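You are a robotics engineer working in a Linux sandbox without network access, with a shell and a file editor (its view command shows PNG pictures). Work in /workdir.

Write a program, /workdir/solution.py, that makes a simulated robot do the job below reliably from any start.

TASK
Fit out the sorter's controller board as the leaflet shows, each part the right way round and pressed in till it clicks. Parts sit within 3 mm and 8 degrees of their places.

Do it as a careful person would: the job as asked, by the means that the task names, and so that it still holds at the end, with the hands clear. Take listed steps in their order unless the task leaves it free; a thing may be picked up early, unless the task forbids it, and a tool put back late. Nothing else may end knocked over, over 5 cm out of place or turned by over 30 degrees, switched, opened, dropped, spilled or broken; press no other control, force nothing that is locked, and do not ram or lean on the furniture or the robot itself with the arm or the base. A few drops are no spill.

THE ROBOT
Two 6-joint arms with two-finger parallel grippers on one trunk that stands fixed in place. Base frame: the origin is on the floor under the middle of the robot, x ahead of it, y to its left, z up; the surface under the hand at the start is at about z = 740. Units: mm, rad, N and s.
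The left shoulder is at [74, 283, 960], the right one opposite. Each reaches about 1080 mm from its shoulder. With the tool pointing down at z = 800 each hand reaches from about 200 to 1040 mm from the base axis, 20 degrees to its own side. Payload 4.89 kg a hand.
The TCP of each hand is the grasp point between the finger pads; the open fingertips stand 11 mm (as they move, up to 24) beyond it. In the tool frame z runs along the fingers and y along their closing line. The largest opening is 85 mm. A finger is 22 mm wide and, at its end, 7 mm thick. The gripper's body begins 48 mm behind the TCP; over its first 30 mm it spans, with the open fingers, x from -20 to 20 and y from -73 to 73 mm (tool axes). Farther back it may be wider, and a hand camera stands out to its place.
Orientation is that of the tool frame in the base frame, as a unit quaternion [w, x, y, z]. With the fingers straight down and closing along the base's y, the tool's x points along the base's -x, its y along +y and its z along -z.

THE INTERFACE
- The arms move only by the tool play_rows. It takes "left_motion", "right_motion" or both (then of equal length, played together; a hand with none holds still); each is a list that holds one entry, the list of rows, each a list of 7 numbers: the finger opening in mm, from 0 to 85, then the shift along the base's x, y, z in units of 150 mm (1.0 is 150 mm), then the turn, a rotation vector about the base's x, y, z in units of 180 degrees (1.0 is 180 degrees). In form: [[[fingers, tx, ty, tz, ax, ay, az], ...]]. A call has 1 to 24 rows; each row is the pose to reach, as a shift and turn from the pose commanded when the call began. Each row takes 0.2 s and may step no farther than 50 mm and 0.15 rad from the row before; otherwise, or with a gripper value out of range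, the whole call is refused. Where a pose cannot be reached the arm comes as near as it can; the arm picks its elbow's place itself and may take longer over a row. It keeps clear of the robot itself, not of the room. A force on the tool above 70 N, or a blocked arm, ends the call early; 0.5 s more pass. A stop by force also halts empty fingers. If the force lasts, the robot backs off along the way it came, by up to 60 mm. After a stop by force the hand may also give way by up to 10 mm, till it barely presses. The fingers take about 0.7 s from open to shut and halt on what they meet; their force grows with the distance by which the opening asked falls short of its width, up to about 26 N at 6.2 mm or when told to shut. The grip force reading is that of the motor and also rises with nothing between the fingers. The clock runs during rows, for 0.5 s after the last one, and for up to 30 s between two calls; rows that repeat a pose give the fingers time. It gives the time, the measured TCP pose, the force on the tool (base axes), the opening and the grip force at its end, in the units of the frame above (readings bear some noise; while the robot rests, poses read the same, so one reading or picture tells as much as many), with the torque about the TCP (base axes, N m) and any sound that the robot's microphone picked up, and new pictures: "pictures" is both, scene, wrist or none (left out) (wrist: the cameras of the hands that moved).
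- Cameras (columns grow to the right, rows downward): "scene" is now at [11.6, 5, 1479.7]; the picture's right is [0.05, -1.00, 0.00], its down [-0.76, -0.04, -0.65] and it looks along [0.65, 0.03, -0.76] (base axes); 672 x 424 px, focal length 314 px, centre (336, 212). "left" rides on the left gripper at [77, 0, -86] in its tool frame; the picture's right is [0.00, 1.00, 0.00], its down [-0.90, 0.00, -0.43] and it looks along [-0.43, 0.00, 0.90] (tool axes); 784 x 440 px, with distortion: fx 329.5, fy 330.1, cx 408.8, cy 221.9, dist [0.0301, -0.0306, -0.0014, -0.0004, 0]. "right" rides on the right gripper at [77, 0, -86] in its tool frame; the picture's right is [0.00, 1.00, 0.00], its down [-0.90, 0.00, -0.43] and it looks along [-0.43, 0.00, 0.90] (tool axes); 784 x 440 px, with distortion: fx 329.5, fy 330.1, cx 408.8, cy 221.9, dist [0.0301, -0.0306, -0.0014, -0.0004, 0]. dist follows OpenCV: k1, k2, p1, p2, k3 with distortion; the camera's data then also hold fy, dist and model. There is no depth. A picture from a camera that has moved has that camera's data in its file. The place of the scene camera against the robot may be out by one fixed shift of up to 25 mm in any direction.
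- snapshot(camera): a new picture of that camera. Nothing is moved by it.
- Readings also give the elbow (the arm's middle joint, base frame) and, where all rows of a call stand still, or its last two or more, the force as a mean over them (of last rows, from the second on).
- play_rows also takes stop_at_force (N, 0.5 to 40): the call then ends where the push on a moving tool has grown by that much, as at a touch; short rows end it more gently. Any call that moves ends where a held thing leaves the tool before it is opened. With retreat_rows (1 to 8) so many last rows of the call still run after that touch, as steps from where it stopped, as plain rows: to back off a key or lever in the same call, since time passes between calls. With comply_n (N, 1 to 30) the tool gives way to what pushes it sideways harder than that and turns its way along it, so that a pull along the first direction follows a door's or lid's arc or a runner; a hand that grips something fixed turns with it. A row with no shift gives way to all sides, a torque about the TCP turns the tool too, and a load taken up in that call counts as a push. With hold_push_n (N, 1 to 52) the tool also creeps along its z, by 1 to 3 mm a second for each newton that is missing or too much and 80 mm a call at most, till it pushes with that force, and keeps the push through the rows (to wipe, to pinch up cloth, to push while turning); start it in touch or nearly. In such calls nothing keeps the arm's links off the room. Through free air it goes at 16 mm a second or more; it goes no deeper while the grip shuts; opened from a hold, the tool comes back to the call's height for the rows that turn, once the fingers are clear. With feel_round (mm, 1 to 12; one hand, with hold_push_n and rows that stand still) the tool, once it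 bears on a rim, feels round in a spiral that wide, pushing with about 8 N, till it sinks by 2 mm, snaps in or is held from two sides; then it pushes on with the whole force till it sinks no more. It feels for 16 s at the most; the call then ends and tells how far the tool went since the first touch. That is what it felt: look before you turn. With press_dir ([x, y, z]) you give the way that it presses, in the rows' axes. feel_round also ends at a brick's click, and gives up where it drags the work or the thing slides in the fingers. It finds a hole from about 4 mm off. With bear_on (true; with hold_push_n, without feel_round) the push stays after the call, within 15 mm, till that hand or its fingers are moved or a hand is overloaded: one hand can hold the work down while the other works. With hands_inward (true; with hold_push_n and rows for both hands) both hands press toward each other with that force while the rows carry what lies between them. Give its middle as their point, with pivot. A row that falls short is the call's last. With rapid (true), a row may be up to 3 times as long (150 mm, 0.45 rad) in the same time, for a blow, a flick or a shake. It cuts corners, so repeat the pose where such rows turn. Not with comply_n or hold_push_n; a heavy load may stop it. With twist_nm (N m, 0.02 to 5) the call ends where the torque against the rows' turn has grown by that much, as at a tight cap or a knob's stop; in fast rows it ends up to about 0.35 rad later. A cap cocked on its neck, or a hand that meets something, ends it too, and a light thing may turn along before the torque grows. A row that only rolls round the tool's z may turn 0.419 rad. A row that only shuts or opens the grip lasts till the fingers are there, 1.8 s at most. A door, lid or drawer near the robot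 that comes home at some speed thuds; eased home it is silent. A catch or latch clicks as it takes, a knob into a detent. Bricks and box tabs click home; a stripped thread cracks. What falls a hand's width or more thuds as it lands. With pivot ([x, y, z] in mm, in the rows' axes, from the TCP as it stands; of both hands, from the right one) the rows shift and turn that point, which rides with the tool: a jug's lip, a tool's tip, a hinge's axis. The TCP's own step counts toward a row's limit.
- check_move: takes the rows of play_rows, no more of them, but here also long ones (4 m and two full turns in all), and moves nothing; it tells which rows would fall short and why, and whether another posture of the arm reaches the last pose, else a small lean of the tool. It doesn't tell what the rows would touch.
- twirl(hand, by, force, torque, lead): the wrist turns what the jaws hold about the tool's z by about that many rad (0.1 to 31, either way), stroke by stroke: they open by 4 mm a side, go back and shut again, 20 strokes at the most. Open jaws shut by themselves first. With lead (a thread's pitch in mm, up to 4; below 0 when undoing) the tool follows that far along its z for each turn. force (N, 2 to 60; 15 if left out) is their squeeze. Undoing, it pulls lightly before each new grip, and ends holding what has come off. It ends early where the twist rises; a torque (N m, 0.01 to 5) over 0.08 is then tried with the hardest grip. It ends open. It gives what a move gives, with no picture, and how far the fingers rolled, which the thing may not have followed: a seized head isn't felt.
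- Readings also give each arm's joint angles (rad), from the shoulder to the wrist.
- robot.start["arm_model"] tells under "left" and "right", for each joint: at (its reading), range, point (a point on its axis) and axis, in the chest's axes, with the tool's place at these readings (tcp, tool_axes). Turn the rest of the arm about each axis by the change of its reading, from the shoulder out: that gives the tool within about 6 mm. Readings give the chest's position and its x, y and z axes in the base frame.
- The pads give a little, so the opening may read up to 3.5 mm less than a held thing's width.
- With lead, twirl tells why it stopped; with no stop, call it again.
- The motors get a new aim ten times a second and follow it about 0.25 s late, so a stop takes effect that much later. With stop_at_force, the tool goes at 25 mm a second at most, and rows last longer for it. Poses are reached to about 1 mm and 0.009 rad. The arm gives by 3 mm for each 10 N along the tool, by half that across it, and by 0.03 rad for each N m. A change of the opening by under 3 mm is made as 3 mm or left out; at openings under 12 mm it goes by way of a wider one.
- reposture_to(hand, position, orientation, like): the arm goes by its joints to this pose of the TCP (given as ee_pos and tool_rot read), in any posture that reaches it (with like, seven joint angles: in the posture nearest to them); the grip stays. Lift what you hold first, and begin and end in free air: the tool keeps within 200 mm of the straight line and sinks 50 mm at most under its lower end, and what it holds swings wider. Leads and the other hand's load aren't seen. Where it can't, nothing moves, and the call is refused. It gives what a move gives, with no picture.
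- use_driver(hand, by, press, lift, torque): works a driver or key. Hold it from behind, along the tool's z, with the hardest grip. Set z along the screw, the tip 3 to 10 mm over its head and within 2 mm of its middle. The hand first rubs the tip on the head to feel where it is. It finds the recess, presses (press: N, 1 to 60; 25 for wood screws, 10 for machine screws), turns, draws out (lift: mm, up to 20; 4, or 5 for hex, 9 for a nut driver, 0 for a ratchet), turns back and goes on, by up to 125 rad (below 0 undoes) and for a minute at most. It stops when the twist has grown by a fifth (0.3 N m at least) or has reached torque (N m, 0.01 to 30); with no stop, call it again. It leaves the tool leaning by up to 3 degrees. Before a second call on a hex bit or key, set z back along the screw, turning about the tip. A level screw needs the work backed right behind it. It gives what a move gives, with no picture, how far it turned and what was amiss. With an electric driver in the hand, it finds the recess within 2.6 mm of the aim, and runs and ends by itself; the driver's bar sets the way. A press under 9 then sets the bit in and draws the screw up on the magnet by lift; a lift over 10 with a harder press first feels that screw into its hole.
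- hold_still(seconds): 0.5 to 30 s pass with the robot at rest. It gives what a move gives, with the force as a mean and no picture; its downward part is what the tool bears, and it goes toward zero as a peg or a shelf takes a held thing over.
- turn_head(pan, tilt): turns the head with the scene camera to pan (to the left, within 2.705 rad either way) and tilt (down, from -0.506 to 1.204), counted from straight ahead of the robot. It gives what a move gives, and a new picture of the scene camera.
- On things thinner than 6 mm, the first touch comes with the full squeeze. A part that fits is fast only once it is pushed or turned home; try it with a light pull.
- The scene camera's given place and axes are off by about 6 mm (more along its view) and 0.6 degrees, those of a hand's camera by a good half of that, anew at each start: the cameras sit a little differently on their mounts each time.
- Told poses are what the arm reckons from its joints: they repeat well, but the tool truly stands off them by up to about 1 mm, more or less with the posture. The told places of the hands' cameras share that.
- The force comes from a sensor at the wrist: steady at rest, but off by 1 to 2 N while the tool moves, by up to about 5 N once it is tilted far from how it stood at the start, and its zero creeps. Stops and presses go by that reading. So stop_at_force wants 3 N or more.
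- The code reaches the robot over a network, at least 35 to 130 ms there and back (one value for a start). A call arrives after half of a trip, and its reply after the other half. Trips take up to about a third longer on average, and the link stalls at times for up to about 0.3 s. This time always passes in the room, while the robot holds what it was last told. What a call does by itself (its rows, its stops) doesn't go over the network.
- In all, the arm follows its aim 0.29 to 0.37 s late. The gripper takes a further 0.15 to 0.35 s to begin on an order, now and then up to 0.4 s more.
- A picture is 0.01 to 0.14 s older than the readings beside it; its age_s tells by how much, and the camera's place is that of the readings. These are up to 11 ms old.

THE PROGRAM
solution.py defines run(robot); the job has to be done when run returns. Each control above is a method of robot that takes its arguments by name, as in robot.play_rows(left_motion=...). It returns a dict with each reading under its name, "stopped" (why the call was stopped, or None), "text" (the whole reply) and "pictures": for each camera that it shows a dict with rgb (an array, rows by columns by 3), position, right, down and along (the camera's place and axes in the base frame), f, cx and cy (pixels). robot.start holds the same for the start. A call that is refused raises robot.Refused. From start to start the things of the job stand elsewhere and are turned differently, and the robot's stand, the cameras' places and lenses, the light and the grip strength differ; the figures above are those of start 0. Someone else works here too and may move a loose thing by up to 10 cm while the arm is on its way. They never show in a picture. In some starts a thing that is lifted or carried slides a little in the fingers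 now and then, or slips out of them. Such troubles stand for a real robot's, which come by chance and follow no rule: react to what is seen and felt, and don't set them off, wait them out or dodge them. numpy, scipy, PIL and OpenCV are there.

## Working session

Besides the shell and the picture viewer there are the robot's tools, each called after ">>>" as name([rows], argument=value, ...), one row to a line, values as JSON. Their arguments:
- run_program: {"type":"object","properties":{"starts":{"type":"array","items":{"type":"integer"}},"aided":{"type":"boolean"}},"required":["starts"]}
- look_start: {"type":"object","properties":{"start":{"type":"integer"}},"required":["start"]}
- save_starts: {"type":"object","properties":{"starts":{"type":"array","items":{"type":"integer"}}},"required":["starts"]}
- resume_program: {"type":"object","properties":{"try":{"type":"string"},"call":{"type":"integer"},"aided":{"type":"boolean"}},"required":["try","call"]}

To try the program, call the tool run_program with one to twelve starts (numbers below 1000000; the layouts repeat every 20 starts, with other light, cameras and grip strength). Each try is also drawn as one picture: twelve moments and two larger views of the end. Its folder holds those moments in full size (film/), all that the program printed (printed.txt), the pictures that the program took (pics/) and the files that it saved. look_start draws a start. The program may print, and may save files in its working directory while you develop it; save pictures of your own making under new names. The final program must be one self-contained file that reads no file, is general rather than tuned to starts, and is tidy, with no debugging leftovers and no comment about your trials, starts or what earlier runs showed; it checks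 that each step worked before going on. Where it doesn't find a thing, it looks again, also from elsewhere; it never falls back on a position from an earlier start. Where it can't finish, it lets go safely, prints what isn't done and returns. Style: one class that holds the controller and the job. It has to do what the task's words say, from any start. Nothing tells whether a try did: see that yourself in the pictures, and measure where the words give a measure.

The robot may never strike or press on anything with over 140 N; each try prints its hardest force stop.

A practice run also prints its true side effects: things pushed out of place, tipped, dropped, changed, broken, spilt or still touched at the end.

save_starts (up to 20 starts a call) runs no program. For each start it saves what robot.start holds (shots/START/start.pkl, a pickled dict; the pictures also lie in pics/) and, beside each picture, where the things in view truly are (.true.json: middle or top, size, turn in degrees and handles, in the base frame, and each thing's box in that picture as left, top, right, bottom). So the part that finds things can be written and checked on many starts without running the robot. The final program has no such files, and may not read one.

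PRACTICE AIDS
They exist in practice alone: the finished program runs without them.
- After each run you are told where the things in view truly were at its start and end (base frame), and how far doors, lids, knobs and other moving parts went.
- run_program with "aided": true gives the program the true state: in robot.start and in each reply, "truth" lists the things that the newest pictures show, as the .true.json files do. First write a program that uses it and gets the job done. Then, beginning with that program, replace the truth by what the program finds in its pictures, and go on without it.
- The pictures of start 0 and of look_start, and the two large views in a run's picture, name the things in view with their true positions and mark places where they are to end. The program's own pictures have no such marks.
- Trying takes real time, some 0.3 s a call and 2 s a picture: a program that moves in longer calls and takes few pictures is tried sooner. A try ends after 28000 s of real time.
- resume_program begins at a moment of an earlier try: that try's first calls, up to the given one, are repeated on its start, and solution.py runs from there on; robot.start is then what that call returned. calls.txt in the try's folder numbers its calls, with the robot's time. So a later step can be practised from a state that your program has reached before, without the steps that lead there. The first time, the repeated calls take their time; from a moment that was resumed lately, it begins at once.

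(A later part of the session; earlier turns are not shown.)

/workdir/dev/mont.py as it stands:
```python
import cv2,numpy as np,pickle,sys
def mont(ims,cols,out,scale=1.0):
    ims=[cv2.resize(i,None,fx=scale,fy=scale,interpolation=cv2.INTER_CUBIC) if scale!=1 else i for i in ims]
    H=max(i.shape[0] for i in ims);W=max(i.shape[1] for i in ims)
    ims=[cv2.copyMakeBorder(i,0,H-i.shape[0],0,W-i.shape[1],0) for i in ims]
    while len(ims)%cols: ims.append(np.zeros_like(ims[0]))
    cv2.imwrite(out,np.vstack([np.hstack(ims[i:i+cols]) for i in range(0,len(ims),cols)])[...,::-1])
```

View /workdir/pics/a.png

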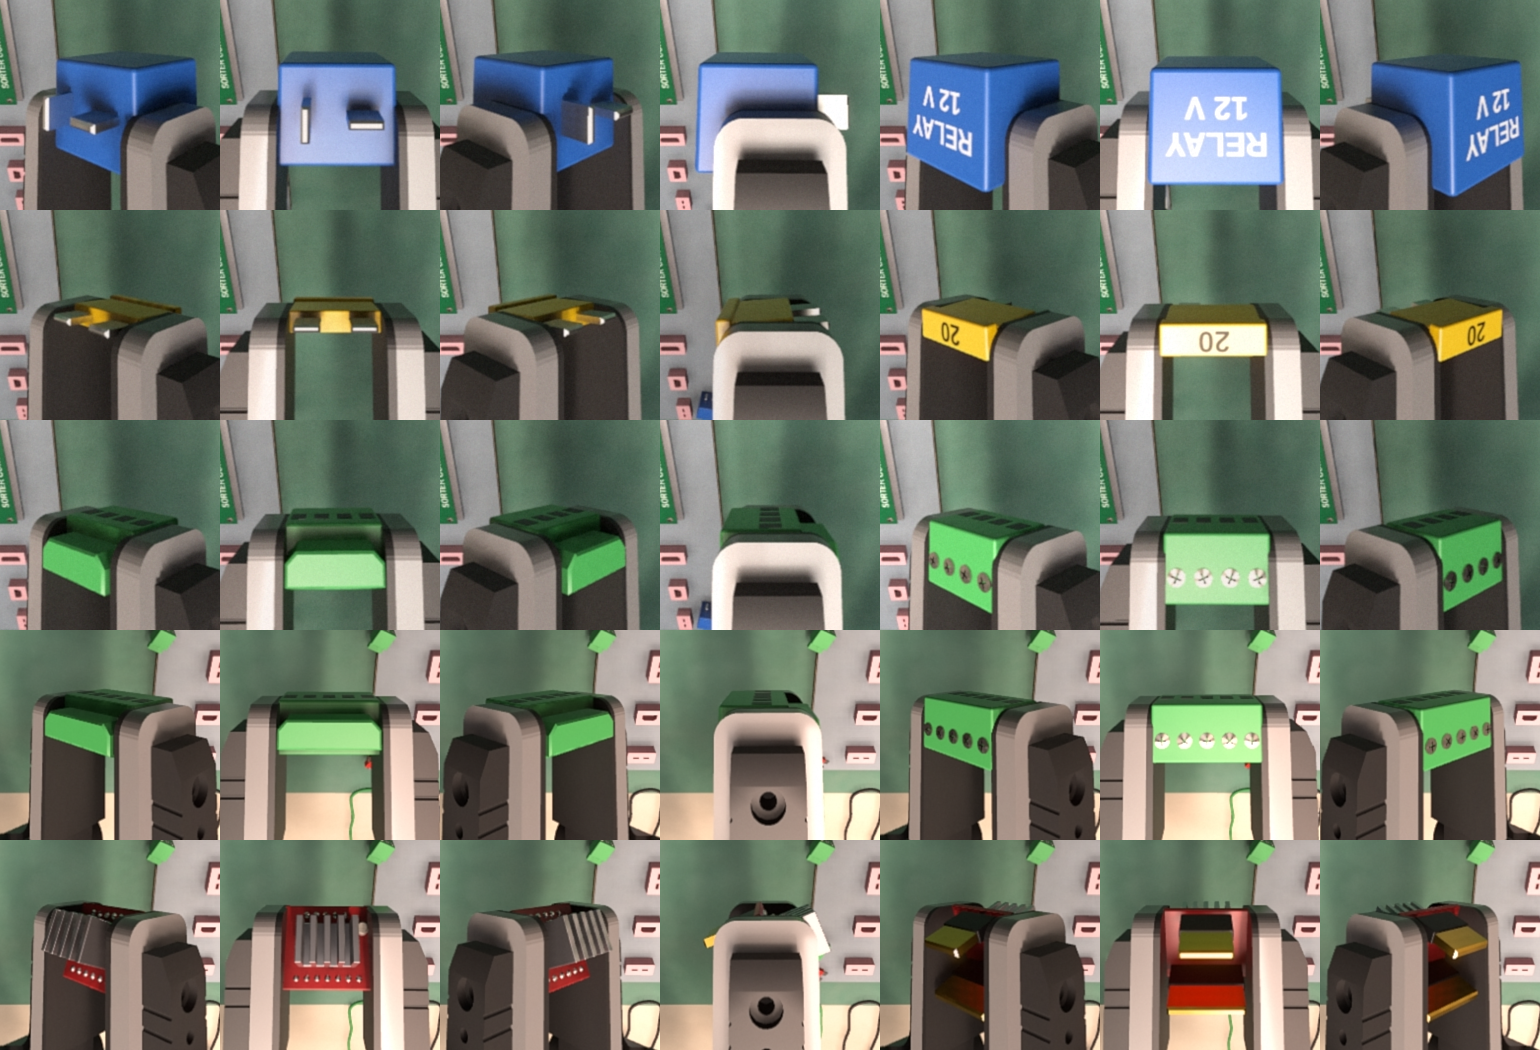

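View /workdir/pics/b.png

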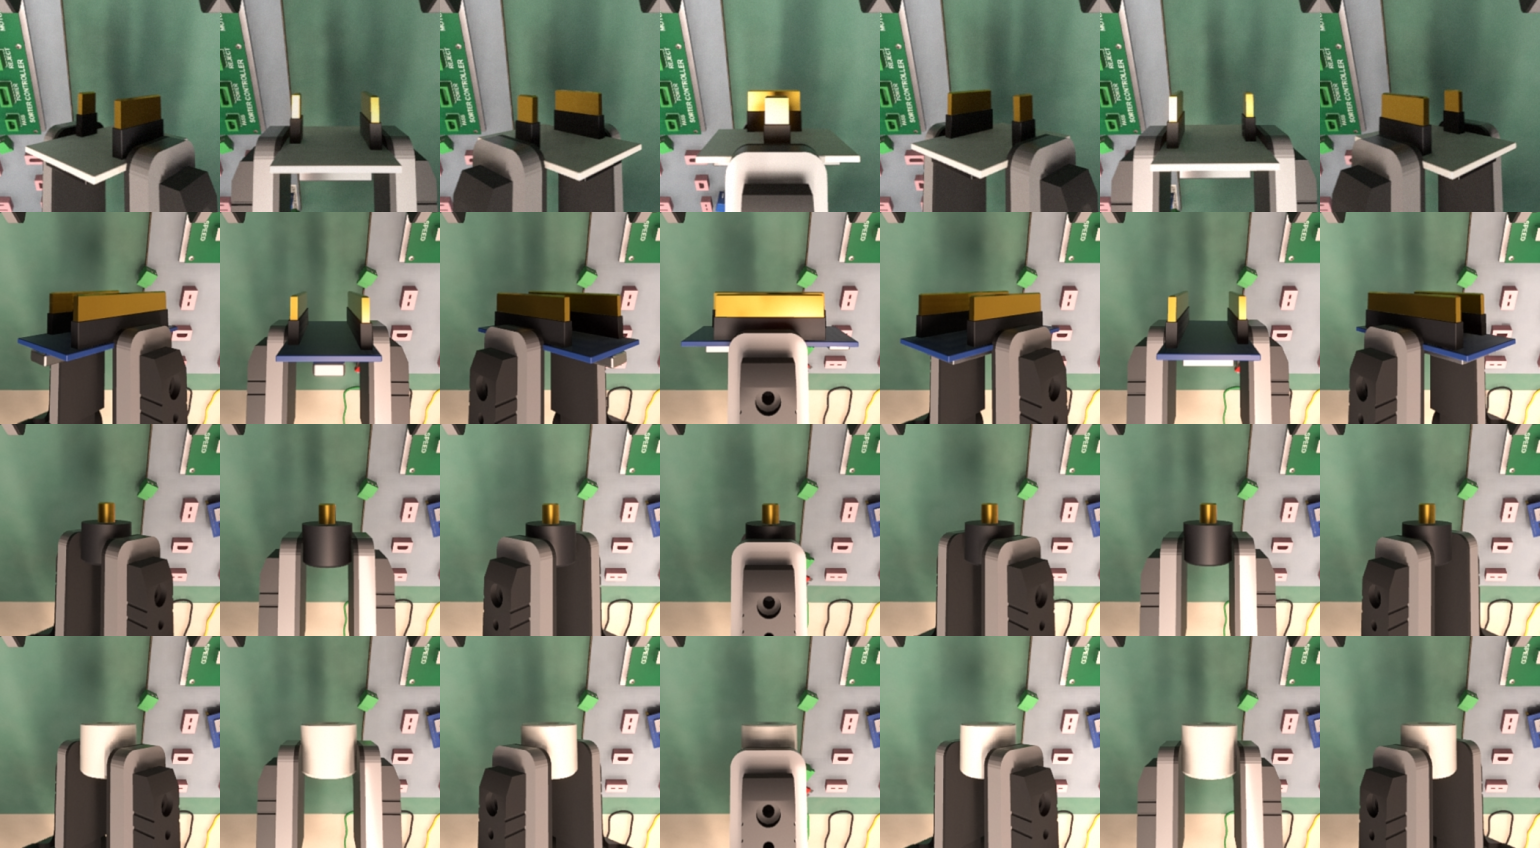

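```bash
cd /workdir/dev; python -c "
import pickle
L=pickle.load(open('../runs/003_start0/log.pkl','rb'))
S={}
for l in L:
    for t in l['truth']: S[(t['name'],tuple(t['centre']))]=t
for k,t in S.items():
    if not any(w in k[0] for w in('relay','fuse','driver','terminal')): print(t)
L=pickle.load(open('../runs/004_start0/log.pkl','rb'))
import numpy as np
for l in L[:16:3]:
    p,R=l['pose'];c=l['pic']
    print(l['h'],R.T@(c['position']-p),np.round(R.T@np.array([c['right'],c['down'],c['along']]).T,4).tolist(),c['age_s'])
for s in range(6):
    d=pickle.load(open(f'../shots/{s}/start.pkl','rb'))
    for h in('left','right'):
        c=d['pictures'][h];print(s,h,c['rgb'].shape,c['f'],c['fy'],c['cx'],c['cy'],c['dist'],np.round(c['position']-d[h+'_ee_pos'],1),c['along'])
"
cat > cam.py <<'E'
import numpy as np,cv2
from scipy.spatial.transform import Rotation as Rot
class Cam:
    def __init__(s,pic):
        s.rgb=pic['rgb'];s.p=np.array(pic['position'],float)
        U,_,V=np.linalg.svd(np.array([pic['right'],pic['down'],pic['along']]).T);s.R=U@V
        s.f=np.array([pic['f'],pic.get('fy',pic['f'])]);s.c=np.array([pic['cx'],pic['cy']]);s.d=np.array(pic.get('dist',np.zeros(5)))
    def proj(s,P):
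        Q=(P-s.p)@s.R;z=np.maximum(Q[...,2],1e-3);x=Q[...,0]/z;y=Q[...,1]/z
        r=np.minimum(x*x+y*y,2.6);k1,k2,p1,p2,k3=s.d;g=1+r*(k1+r*(k2+r*k3))
        return np.stack([x*g+2*p1*x*y+p2*(r+2*x*x),y*g+p1*(r+2*y*y)+2*p2*x*y],-1)*s.f+s.c
    def ortho(s,z,x0,x1,y0,y1,res):
        X,Y=np.meshgrid(np.arange(x1,x0,-res),np.arange(y1,y0,-res),indexing='ij')
        uv=s.proj(np.stack([X,Y,np.full_like(X,z)],-1)).astype(np.float32)
        return cv2.remap(s.rgb,uv[...,0],uv[...,1],cv2.INTER_CUBIC)
E
python -c "
from cam import *;from mont import *
L=pickle.load(open('../runs/004_start0/log.pkl','rb'))
mont([l['pic']['rgb'][::-1,::-1].copy() for l in L[8:16]],2,'../pics/a.png')
"
```

```text
{'name': 'processor board', 'centre': [617.0, -131.0, 757.0], 'size': [54.0, 26.0, 19.0], 'yaw': 110.0, 'tilt': 0, 'foot_top_z': [748.0, 767.0]}
{'name': 'display board', 'centre': [655.0, 265.0, 759.0], 'size': [40.0, 29.0, 18.0], 'yaw': -90.0, 'tilt': 0, 'foot_top_z': [749.0, 768.0]}
{'name': 'black buzzer', 'centre': [743.0, -97.0, 758.0], 'size': [18.0, 18.0, 20.0], 'yaw': 5.0, 'tilt': 0, 'foot_top_z': [748.0, 768.0]}
left [ 77.14105995   0.12443325 -85.09219345] [[-0.001, -0.9029, -0.4298], [1.0, -0.0012, -0.0001], [-0.0003, -0.4298, 0.9029]] 0.049
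left [ 76.74988822   0.30264699 -85.09637514] [[-0.0001, -0.9025, -0.4308], [1.0, 0.0005, -0.0013], [0.0013, -0.4308, 0.9024]] 0.053
left [ 77.20070572   0.22528166 -85.27590682] [[-0.0018, -0.9025, -0.4308], [1.0, -0.0004, -0.0029], [0.0025, -0.4308, 0.9025]] 0.045
right [ 7.82985021e+01  4.63604505e-02 -8.74788684e+01] [[-0.0006, -0.9025, -0.4306], [1.0, -0.0014, 0.0015], [-0.0019, -0.4307, 0.9025]] 0.05
right [ 77.69602187   1.09567118 -87.43241784] [[-0.0018, -0.9024, -0.431], [1.0001, -0.0019, -0.0001], [-0.0008, -0.431, 0.9024]] 0.031
right [ 77.81056773   1.56621888 -86.80727221] [[0.0, -0.9021, -0.4314], [1.0, -0.0003, 0.0005], [-0.0006, -0.4315, 0.9022]] 0.052
0 left (440, 784, 3) 329.5 330.1 408.8 221.9 [ 0.0301 -0.0306 -0.0014 -0.0004  0.    ] [-77.1   0.1  85. ] [ 0.4303  0.001  -0.9026]
0 right (440, 784, 3) 329.5 330.1 408.8 221.9 [ 0.0301 -0.0306 -0.0014 -0.0004  0.    ] [-77.2   2.   87.2] [ 4.313e-01  1.000e-04 -9.022e-01]
1 left (440, 784, 3) 329.5 330.1 408.8 221.9 [ 0.0301 -0.0306 -0.0014 -0.0004  0.    ] [-77.1  -0.1  85.6] [ 4.295e-01  4.000e-04 -9.031e-01]
1 right (440, 784, 3) 329.5 330.1 408.8 221.9 [ 0.0301 -0.0306 -0.0014 -0.0004  0.    ] [-76.6   1.4  87.3] [ 4.299e-01  4.000e-04 -9.029e-01]
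2 left (440, 784, 3) 329.5 330.1 408.8 221.9 [ 0.0301 -0.0306 -0.0014 -0.0004  0.    ] [-76.1   0.3  84.5] [ 0.4284  0.0024 -0.9036]
2 right (440, 784, 3) 329.5 330.1 408.8 221.9 [ 0.0301 -0.0306 -0.0014 -0.0004  0.    ] [-75.5   0.   87. ] [ 0.4311  0.0013 -0.9024]
3 left (440, 784, 3) 329.5 330.1 408.8 221.9 [ 0.0301 -0.0306 -0.0014 -0.0004  0.    ] [-77.   -0.1  85.4] [ 0.4322 -0.0013 -0.9017]
3 right (440, 784, 3) 329.5 330.1 408.8 221.9 [ 0.0301 -0.0306 -0.0014 -0.0004  0.    ] [-77.4   1.2  87. ] [ 4.317e-01 -2.000e-04 -9.020e-01]
4 left (440, 784, 3) 329.5 330.1 408.8 221.9 [ 0.0301 -0.0306 -0.0014 -0.0004  0.    ] [-77.2   0.1  85.4] [ 4.276e-01 -4.000e-04 -9.040e-01]
4 right (440, 784, 3) 329.5 330.1 408.8 221.9 [ 0.0301 -0.0306 -0.0014 -0.0004  0.    ] [-76.8   1.7  87. ] [ 4.296e-01 -6.000e-04 -9.030e-01]
5 left (440, 784, 3) 329.5 330.1 408.8 221.9 [ 0.0301 -0.0306 -0.0014 -0.0004  0.    ] [-76.6  -0.2  85.6] [ 0.4307 -0.0019 -0.9025]
5 right (440, 784, 3) 329.5 330.1 408.8 221.9 [ 0.0301 -0.0306 -0.0014 -0.0004  0.    ] [-77.1  -1.4  86.7] [ 4.299e-01 -8.000e-04 -9.029e-01]
```

View /workdir/pics/a.png

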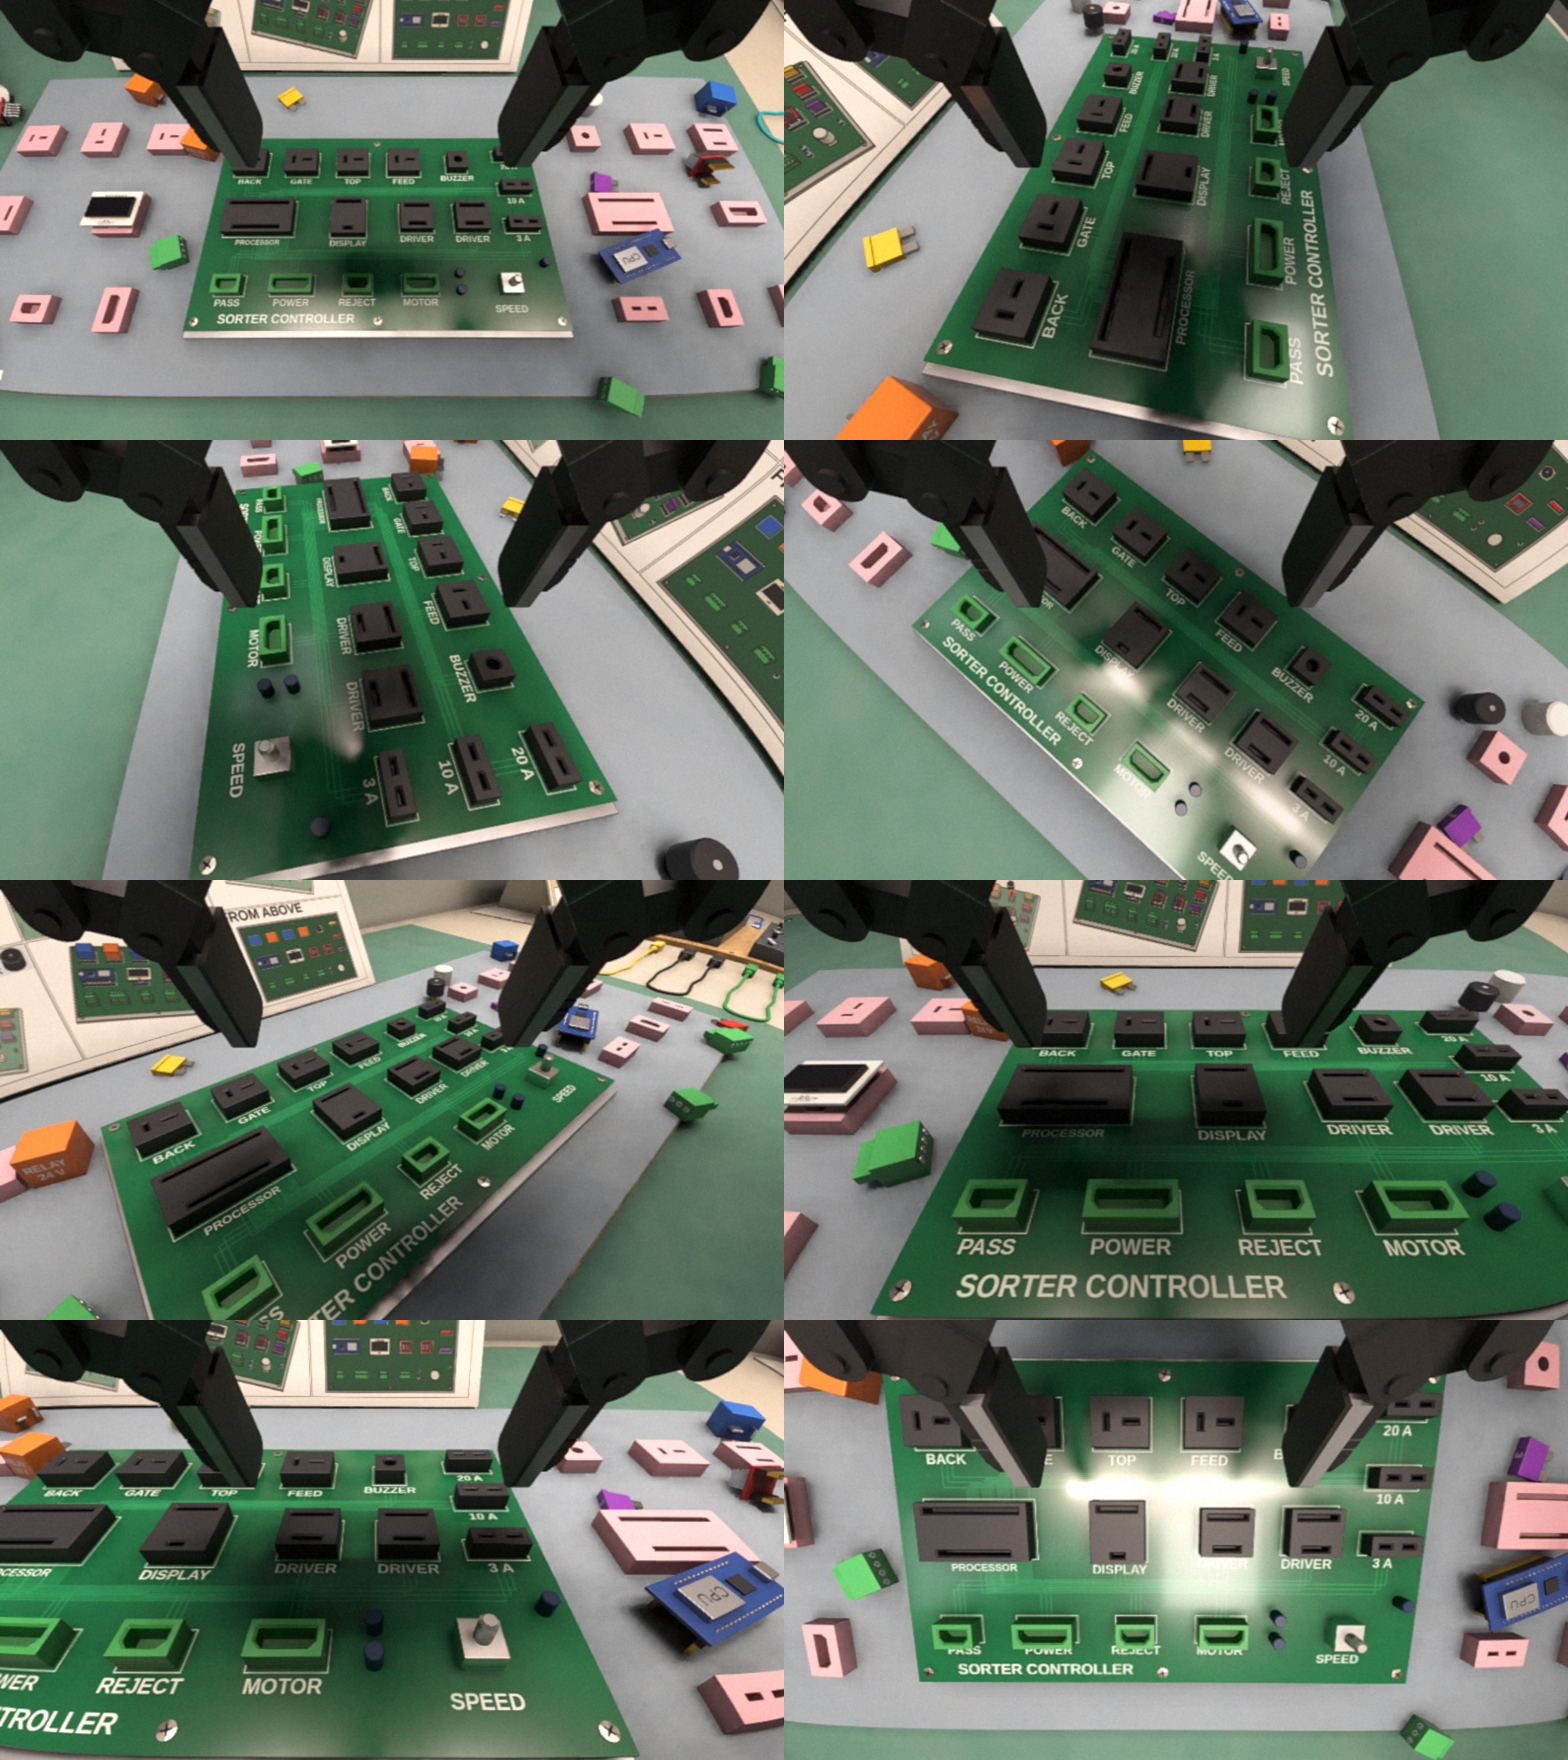

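```bash
cd /workdir/dev; cat > ba0.py <<'E'
from cam import *;from mont import *
from scipy.optimize import least_squares
L=pickle.load(open('../runs/004_start0/log.pkl','rb'))[:16]
C=[Cam(l['pic']) for l in L]
for l in L:
    p,R=l['pose'];c=Cam(l['pic'])
    print(l['h'],np.round(R.T@(c.p-p),2),np.round(c.p-p-R@[77,0,-86],2),np.round(np.degrees(Rot.from_matrix(R.T@c.R).as_euler('xyz')),2))
# best plane height by ortho correlation
def hp(c,z):
    g=c.ortho(z,570,720,-60,180,0.5).astype(np.float32).min(-1)
    return g-cv2.GaussianBlur(g,(0,0),4)
for z in np.arange(750,762,1.):
    A=[hp(C[i],z) for i in (0,1,2,4,8,9,10,12)]
    print(z,np.mean(np.mean(A,0)**2))
E
python ba0.py
```

```text
left [ 77.14   0.12 -85.09] [-0.14  0.13 -0.91] [-2.546e+01  2.000e-02  9.006e+01]
left [ 76.7   -0.55 -85.18] [-0.46 -0.53 -0.76] [-2.549e+01  3.000e-02  9.001e+01]
left [ 76.95   0.47 -85.05] [-0.43  0.29 -0.93] [-2.552e+01 -8.000e-02  9.006e+01]
left [ 76.75   0.3  -85.1 ] [-0.2   0.24 -0.94] [-2.552e+01 -8.000e-02  9.001e+01]
left [ 77.09  -0.32 -85.17] [-0.   -0.41 -0.79] [-2.542e+01  4.000e-02  9.009e+01]
left [ 7.724e+01  6.000e-02 -8.511e+01] [ 0.07  0.06 -0.92] [-2.558e+01 -4.000e-02  9.012e+01]
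left [ 77.2    0.23 -85.28] [ 0.05  0.23 -0.75] [-25.52  -0.14  90.1 ]
left [ 7.660e+01  3.000e-02 -8.512e+01] [-0.18  0.03 -0.95] [-2.549e+01  1.000e-02  9.001e+01]
right [ 77.23   1.47 -87.14] [-0.22  1.47  1.14] [-2.548e+01  7.000e-02  9.001e+01]
right [ 7.830e+01  5.000e-02 -8.748e+01] [-0.22  1.51  1.24] [-25.51   0.11  90.04]
right [ 75.06   0.78 -86.76] [-0.47  1.9   1.06] [-2.554e+01  4.000e-02  9.011e+01]
right [ 76.26   1.32 -87.34] [-0.04  1.7   1.09] [-2.556e+01  7.000e-02  9.010e+01]
right [ 77.7    1.1  -87.43] [-0.24  1.63  1.01] [-2.553e+01  4.000e-02  9.010e+01]
right [ 76.77   1.73 -87.61] [-0.33  1.74  1.58] [-2.553e+01 -7.000e-02  9.004e+01]
right [ 76.91   2.14 -87.23] [-0.33  2.14  1.18] [-2.552e+01 -8.000e-02  9.008e+01]
right [ 77.81   1.57 -86.81] [-0.2   1.57  1.12] [-2.556e+01  3.000e-02  9.000e+01]
750.0 23.531174
751.0 23.373896
752.0 23.27574
753.0 23.691645
754.0 24.110006
755.0 24.755045
756.0 26.813173
757.0 30.624062
758.0 33.57706
759.0 36.18089
760.0 35.503803
761.0 33.32464
```

```bash
cd /workdir/dev; cat > or1.py <<'E'
from cam import *;from mont import *
L=pickle.load(open('../runs/003_start0/log.pkl','rb'))[10:22]+pickle.load(open('../runs/004_start0/log.pkl','rb'))[:8]
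C=[Cam(l['pic']) for l in L]
def comp(z,x0,x1,y0,y1,res):
    A=[]
    for c in C:
        m=np.ones(c.rgb.shape,np.uint8)*255; m[265:]=0; m[:,:60]=0;m[:,-60:]=0
        rgb=c.rgb; o=c.ortho(z,x0,x1,y0,y1,res).astype(float); c.rgb=m; o[c.ortho(z,x0,x1,y0,y1,res)<250]=np.nan; c.rgb=rgb
        A.append(o)
    return np.nan_to_num(np.nanmedian(A,0)).astype(np.uint8)
res=1/6
im=comp(768,565,725,-70,190,res)
im=(255*(im/255.)**0.7).astype(np.uint8)
for v in range(-120,121,10):
    u=int((190-(60-v))/res); cv2.line(im,(u,0),(u,12),(255,255,0)); cv2.putText(im,str(v),(u-12,26),0,.4,(255,255,0))
for v in range(-70,71,10):
    u=int((725-(645+v))/res); cv2.line(im,(0,u),(12,u),(255,255,0)); cv2.putText(im,str(v),(14,u+4),0,.4,(255,255,0))
mont([im],1,'../pics/a.png')
E
python or1.py 2>/dev/null
```

```text
(no output)
```

View /workdir/pics/a.png

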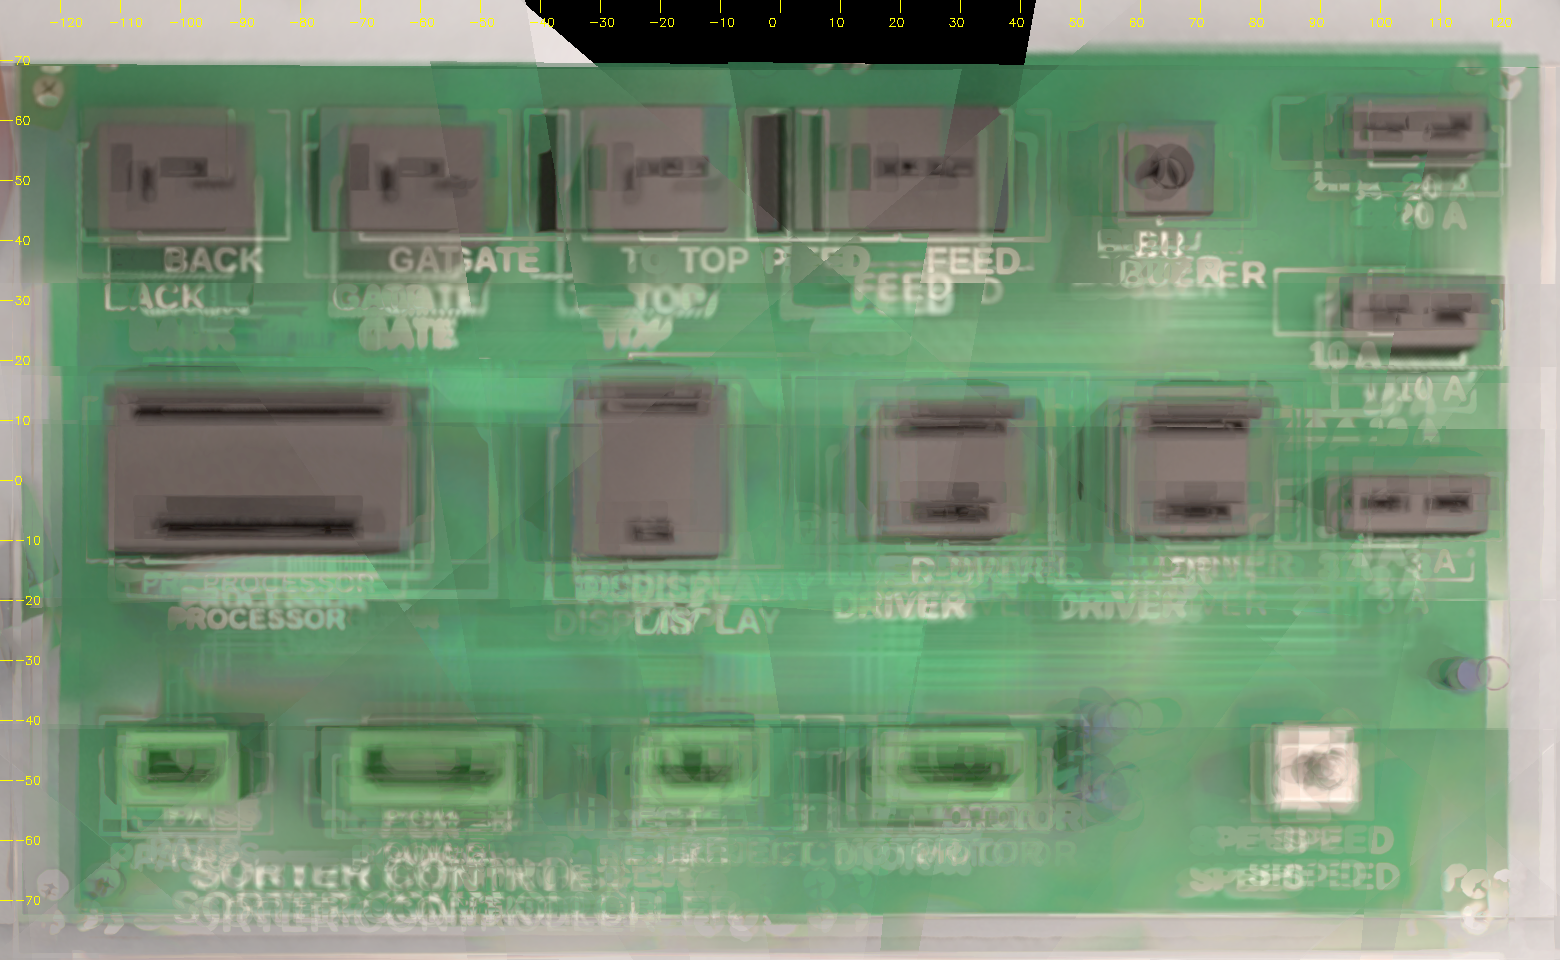

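```bash
cd /workdir/dev; cat > geo.py <<'E'
import math

import cv2
import numpy as np
from scipy.spatial.transform import Rotation


# ---------------------------------------------------------------- rigid poses

def frame(rot=None, at=(0, 0, 0)):
    """A 4 x 4 pose."""
    pose = np.eye(4)
    if rot is not None:
        pose[:3, :3] = rot
    pose[:3, 3] = at
    return pose


def shift(x, y, z):
    return frame(None, (x, y, z))


def turn(axis, degrees):
    return frame(Rotation.from_euler(axis, degrees, degrees=True).as_matrix())


def inverse(pose):
    return frame(pose[:3, :3].T, -pose[:3, :3].T @ pose[:3, 3])


def apply(pose, points):
    return np.asarray(points, float) @ pose[:3, :3].T + pose[:3, 3]


def nudge(step):
    """The pose for a small step: three shifts, then a rotation vector."""
    return frame(Rotation.from_rotvec(step[3:]).as_matrix(), step[:3])


def step_of(pose):
    return np.r_[pose[:3, 3], Rotation.from_matrix(pose[:3, :3]).as_rotvec()]


def unit(v):
    return v / (np.linalg.norm(v, axis=-1, keepdims=True) + 1e-12)


# ---------------------------------------------------------------- solids

def prism(outline, z0, z1, colour):
    return np.array(outline, float), z0, z1, colour


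def box(x, y, dx, dy, z0, z1, colour):
    signs = ((-1, -1), (1, -1), (1, 1), (-1, 1))
    return prism([(x + a * dx / 2, y + b * dy / 2) for a, b in signs], z0, z1, colour)


def rod(x, y, diameter, z0, z1, colour, sides=24):
    a = np.arange(sides) * 2 * math.pi / sides
    return prism(np.c_[x + diameter / 2 * np.cos(a), y + diameter / 2 * np.sin(a)], z0, z1, colour)


def keyed(x, y, dx, dy, cut, z0, z1, colour):
    """A box whose two front corners are cut off."""
    a, b = dx / 2, dy / 2
    outline = [(-a, cut - b), (cut - a, -b), (a - cut, -b), (a, cut - b), (a, b), (-a, b)]
    return prism(np.add(outline, (x, y)), z0, z1, colour)


class Shape:
    """A union of upright convex prisms, with points sampled along its edges."""

    def __init__(self, solids, pitch=1.0):
        self.solids = solids
        normals, offsets, self.first, self.colours, ends, faces, smooth = [], [], [], [], [], [], []
        for outline, z0, z1, colour in solids:
            n, base = len(outline), len(normals)
            self.first.append(base)
            self.colours += [colour] * (n + 2)
            low, high = np.c_[outline, np.full(n, z0)], np.c_[outline, np.full(n, z1)]
            for i in range(n):
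                j = (i + 1) % n
                side = unit(np.cross(low[j] - low[i], (0, 0, 1.0)))
                normals.append(side)
                offsets.append(side @ low[i])
                ends += [(high[i], high[j]), (low[i], low[j]), (low[j], high[j])]
                faces += [(base + i, base + n + 1), (base + i, base + n), (base + i, base + j)]
                smooth += [False, False, n > 8]
            normals += [(0, 0, -1.0), (0, 0, 1.0)]
            offsets += [-z0, z1]
        self.normals, self.offsets, self.ends = np.array(normals), np.array(offsets), np.array(ends)
        self.corners = np.unique(self.ends.reshape(-1, 3), axis=0)
        self.low, self.high = self.corners.min(0), self.corners.max(0)
        self.middle = (self.low + self.high) / 2
        span = self.ends[:, 1] - self.ends[:, 0]
        length = np.linalg.norm(span, axis=1)
        count = np.where(length < 0.3, 0, np.maximum(1, np.round(length / pitch))).astype(int)
        edge = np.repeat(np.arange(len(count)), count)
        along = np.concatenate([(np.arange(n) + 0.5) / n for n in count if n])
        points = self.ends[edge, 0] + along[:, None] * span[edge]
        sides = self.normals[np.array(faces)[edge]]
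        keep = (self.distance(points + 0.04 * sides[:, 0] - 0.1 * sides[:, 1]) > 0) \
            | (self.distance(points + 0.04 * sides[:, 1] - 0.1 * sides[:, 0]) > 0)
        self.edge, self.along = edge[keep], along[keep]
        self.points, self.sides = points[keep], sides[keep]
        self.tangents = unit(span[self.edge])
        self.lengths = (length / np.maximum(count, 1))[self.edge]
        self.smooth = np.array(smooth)[self.edge]

    def distance(self, points):
        """About how far points lie outside the shape; negative inside."""
        heights = points @ self.normals.T - self.offsets
        return np.maximum.reduceat(heights, self.first, axis=1).min(1)

    def cast(self, starts, ends):
        """How far (0 to 1) along each segment the shape is met, inf if not, and on which face."""
        a = (np.atleast_2d(starts) @ self.normals.T - self.offsets).astype(np.float32)
        b = (np.atleast_2d(ends) @ self.normals.T - self.offsets).astype(np.float32)
        with np.errstate(divide='ignore', invalid='ignore'):
            t = a / (a - b)
        entries = np.where(a > 0, np.where(b > 0, np.float32(2), t), np.float32(0))
        enter = np.maximum.reduceat(entries, self.first, axis=1)
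        leave = np.minimum.reduceat(np.where(b > 0, t, np.float32(1)), self.first, axis=1)
        first = np.where(enter < np.minimum(leave, 1), enter, np.inf).min(1)
        return first, entries

    def hides(self, points, eye):
        return np.isfinite(self.cast(points, eye)[0])

    def visible(self, eye):
        """Indices of the edge points that show from eye."""
        facing = np.einsum('nkj,nj->nk', self.sides, unit(eye - self.points)) > 0.02
        index = np.flatnonzero(np.where(self.smooth, facing[:, 0] != facing[:, 1], facing.any(1)))
        lift = np.where(facing[index, :, None], 0.06, -0.03) * self.sides[index]
        return index[~self.hides(self.points[index] + lift.sum(1), eye)]


# ---------------------------------------------------------------- pictures

class View:
    """A picture with its lens and the camera's pose (right, down, along)."""

    def __init__(self, picture):
        self.rgb = np.ascontiguousarray(picture['rgb'], np.uint8)
        u, _, v = np.linalg.svd(np.array([picture[k] for k in ('right', 'down', 'along')]).T)
        self.pose = frame(u @ v, picture['position'])
        self.focal = np.array([picture['f'], picture.get('fy', picture['f'])])
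        self.centre = np.array([picture['cx'], picture['cy']])
        self.lens = np.array(picture.get('dist', np.zeros(5)), float)
        self.size = np.array(self.rgb.shape[1::-1])
        self.blockers = []
        smooth = cv2.GaussianBlur(self.rgb.astype(np.float32), (0, 0), 0.7)
        self.slopes = [cv2.Scharr(smooth, cv2.CV_32F, 1 - k, k) / 32 for k in (0, 1)]

    @property
    def eye(self):
        return self.pose[:3, 3]

    def pixels(self, local):
        """Pixels of points given in the camera's axes."""
        depth = np.maximum(local[..., 2], 1.0)
        x, y = local[..., 0] / depth, local[..., 1] / depth
        r = np.minimum(x * x + y * y, 2.4)
        k1, k2, p1, p2, k3 = self.lens.astype(local.dtype)
        gain = 1 + r * (k1 + r * (k2 + r * k3))
        u = x * gain + 2 * p1 * x * y + p2 * (r + 2 * x * x)
        v = y * gain + 2 * p2 * x * y + p1 * (r + 2 * y * y)
        return (np.stack([u, v], -1) * self.focal + self.centre).astype(local.dtype)

    def project(self, points):
        return self.pixels((np.asarray(points, float) - self.eye) @ self.pose[:3, :3])

    def inside(self, uv, margin=3):
        return ((uv > margin) & (uv < self.size - 1 - margin)).all(-1)

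    def clear(self, points):
        """Which points no known thing hides."""
        free = np.ones(len(points), bool)
        for shape, pose in self.blockers:
            back = inverse(pose)
            free &= ~shape.hides(apply(back, points), apply(back, self.eye))
        return free

    def find_edges(self, points, tangents, reach):
        """Search across each model edge point for the picture's edge.

        Gives the normals, the signed distances along them in pixels, and weights."""
        uv = self.project(points)
        ahead = self.project(points + 0.1 * tangents) - uv
        normal = unit(ahead[:, ::-1] * (1, -1))
        offsets = np.arange(-reach - 0.5, reach + 0.6, 0.5)
        grid = (uv[:, None] + offsets[None, :, None] * normal[:, None]).astype(np.float32)
        gx, gy = (cv2.remap(g, grid, None, cv2.INTER_LINEAR) for g in self.slopes)
        nx, ny = normal[:, 0, None, None], normal[:, 1, None, None]
        across = np.linalg.norm(gx * nx + gy * ny, axis=2)
        power = np.maximum(across - 0.7 * np.linalg.norm(gy * nx - gx * ny, axis=2), 0)
        left, mid, right = across[:, :-2], across[:, 1:-1], across[:, 2:]
        merit = np.where((mid >= left) & (mid > right), power[:, 1:-1], 0)
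        merit = merit / (merit + 12) * np.exp(-0.5 * (offsets[1:-1] / (0.6 * reach)) ** 2)
        rows, best = np.arange(len(uv)), merit.argmax(1)
        left, mid, right = left[rows, best], mid[rows, best], right[rows, best]
        fine = 0.25 * (left - right) / np.minimum(left - 2 * mid + right, -1e-3)
        strength = np.where(merit[rows, best] > 0, power[rows, best + 1], 0)
        weight = np.clip((strength - 2) / 8, 0, 1) * self.inside(uv, reach + 2)
        return normal, offsets[best + 1] + np.clip(fine, -0.5, 0.5), weight

    def leverage(self, points, normal):
        """Pixels moved along normal for each millimetre that points move in x, y and z."""
        local = (points - self.eye) @ self.pose[:3, :3]
        uv = self.pixels(local)
        moved = [((self.pixels(local + 0.01 * axis) - uv) * normal).sum(1) for axis in self.pose[:3, :3]]
        return np.stack(moved, 1) / 0.01
E
cat > util.py <<'E'
from geo import *
from mont import *
NOM=frame(np.array([[0,1,0],[-0.9025,0,-0.4307],[-0.4307,0,0.9025]]).T,(77,0,-86))
NOM[:3,:3]=Rotation.from_matrix(NOM[:3,:3]).as_matrix()
def mkview(l):
    v=View(l['pic']); v.h=l['h']; v.told=v.pose.copy()
    v.tool=frame(v.pose[:3,:3]@NOM[:3,:3].T,l['pose'][0]); v.pose=v.tool@NOM; v.l=l
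    return v
def overlay(v,items,scale=3,crop=None,margin=12,gamma=1):
    P=[]
    for sh,T in items:
        i=sh.visible(apply(inverse(T),v.eye)); p=apply(T,sh.points[i]); p=p[v.clear(p)]; P.append(v.project(p))
    P=np.vstack(P)
    if crop is None:
        lo=np.maximum(P.min(0)-margin,0).astype(int);hi=np.minimum(P.max(0)+margin,v.size).astype(int)
    elif np.isscalar(crop):
        c=(P.min(0)+P.max(0))/2; lo=np.clip(c-crop/2,0,v.size-crop).astype(int); hi=lo+crop
    else: lo,hi=np.array(crop[:2]),np.array(crop[2:])
    im=cv2.resize(v.rgb[lo[1]:hi[1],lo[0]:hi[0]],None,fx=scale,fy=scale,interpolation=cv2.INTER_CUBIC)
    if gamma!=1: im=(255*(im/255.)**gamma).astype(np.uint8)
    for u in (P-lo+0.5)*scale-0.5:
        cv2.circle(im,(int(u[0]*16),int(u[1]*16)),10,(255,0,255),-1,cv2.LINE_AA,4)
    return np.ascontiguousarray(im[::-1,::-1])
def generic_fit(build,P,obs,reaches,pitch=1.5,verbose=True,sig=None):
    """P: dict name->[value,prior mean,sigma]. build(p)->solids; obs(p)->list of (view,campose,objpose); edges fit"""
    names=list(P); x=np.array([P[n][0] for n in names],float); x0=x.copy(); sg=np.array([P[n][1] for n in names],float)
    for reach in reaches:
        p=dict(zip(names,x)); sh=Shape(build(p),pitch); O=obs(p); M=[]
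        for v,C,T in O:
            v.pose=C; i=sh.visible(apply(inverse(T),v.eye)); w=apply(T,sh.points[i]); k=v.clear(w); i=i[k]; w=w[k]
            n,d,wt=v.find_edges(w,sh.tangents[i]@T[:3,:3].T,reach); k=wt>0
            M.append((i[k],n[k],(v.project(w[k])*n[k]).sum(1)+d[k],wt[k]))
        def res(x,ends=None):
            p=dict(zip(names,x)); E=edges_of(build(p))
            pts=E[sh.edge,0]+sh.along[:,None]*(E[sh.edge,1]-E[sh.edge,0]); out=[]
            for (v,C,T),(i,n,t,w) in zip(obs(p),M):
                out.append((v.pixels(apply(inverse(C)@T,pts[i]))*n).sum(1)-t)
            return np.concatenate(out)
        r=res(x); W=np.concatenate([m[3] for m in M])
        J=np.stack([(res(x+np.eye(len(x))[k]*min(1e-3,sg[k]*1e-2))-r)/min(1e-3,sg[k]*1e-2) for k in range(len(x))],1)
        dx=np.zeros(len(x))
        for it in range(6):
            rr=r+J@dx; w=W/(1+(rr/(0.25*reach))**2)**2*0.5
            H=(J.T*w)@J+np.diag(1/sg**2); dx=-np.linalg.solve(H,(J.T*w)@r+(x-x0)/sg**2)
        x=x+dx
        if verbose: print('reach',reach,'n',len(r),'med',np.round(np.median(np.abs(r+J@dx)),3))
    p=dict(zip(names,x))
    for v,C,T in obs(p): v.pose=C
    return p,dict(zip(names,np.sqrt(np.diag(np.linalg.inv(H)))))
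def edges_of(solids):
    out=[]
    for o,z0,z1,_ in solids:
        n=len(o); low=np.c_[o,np.full(n,z0)]; high=np.c_[o,np.full(n,z1)]; l2=np.roll(low,-1,0); h2=np.roll(high,-1,0)
        out.append(np.stack([np.stack([high,h2],1),np.stack([low,l2],1),np.stack([l2,h2],1)],1).reshape(-1,2,3))
    return np.concatenate(out)
def six(P,name,ts,rs,init=np.zeros(6)):
    for k in range(6): P[f'{name}{k}']=[init[k],ts if k<3 else rs]
def get6(p,name): return nudge(np.array([p[f'{name}{k}'] for k in range(6)]))
def gripper_shape(w):
    tip=-33.2+math.sqrt(57.5**2-(w/2-5.5)**2); S=[]
    for s in(-1,1):
        S+=[box(0,s*(w/2+3.5),22,7,tip-38,tip,'finger'),box(0,s*(w/2+9),16,12,tip-45,tip-9,'finger'),box(0,s*(w/2+16),36,40,tip-80,tip-38,'finger')]
    return Shape(S,50)
E
cat > or2.py <<'E'
from cam import *;from mont import *
L=pickle.load(open('../runs/003_start0/log.pkl','rb'))[10:22]+pickle.load(open('../runs/004_start0/log.pkl','rb'))[:8]
C=[Cam(l['pic']) for l in L]
res=1/5
ims=[]
for k in (5,):
  im=C[k].ortho(765,565,725,-70,190,res)
  im=(255*(im/255.)**0.7).astype(np.uint8)
  for v in range(-120,121,10):
    u=int((190-(60-v))/res); cv2.line(im,(u,0),(u,12),(255,255,0)); cv2.putText(im,str(v),(u-12,26),0,.4,(255,255,0))
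  for v in range(-70,71,10):
    u=int((725-(645+v))/res); cv2.line(im,(0,u),(12,u),(255,255,0)); cv2.putText(im,str(v),(14,u+4),0,.4,(255,255,0))
  ims.append(im)
mont(ims,1,'../pics/a.png')
E
python or2.py
```

```text
(no output)
```

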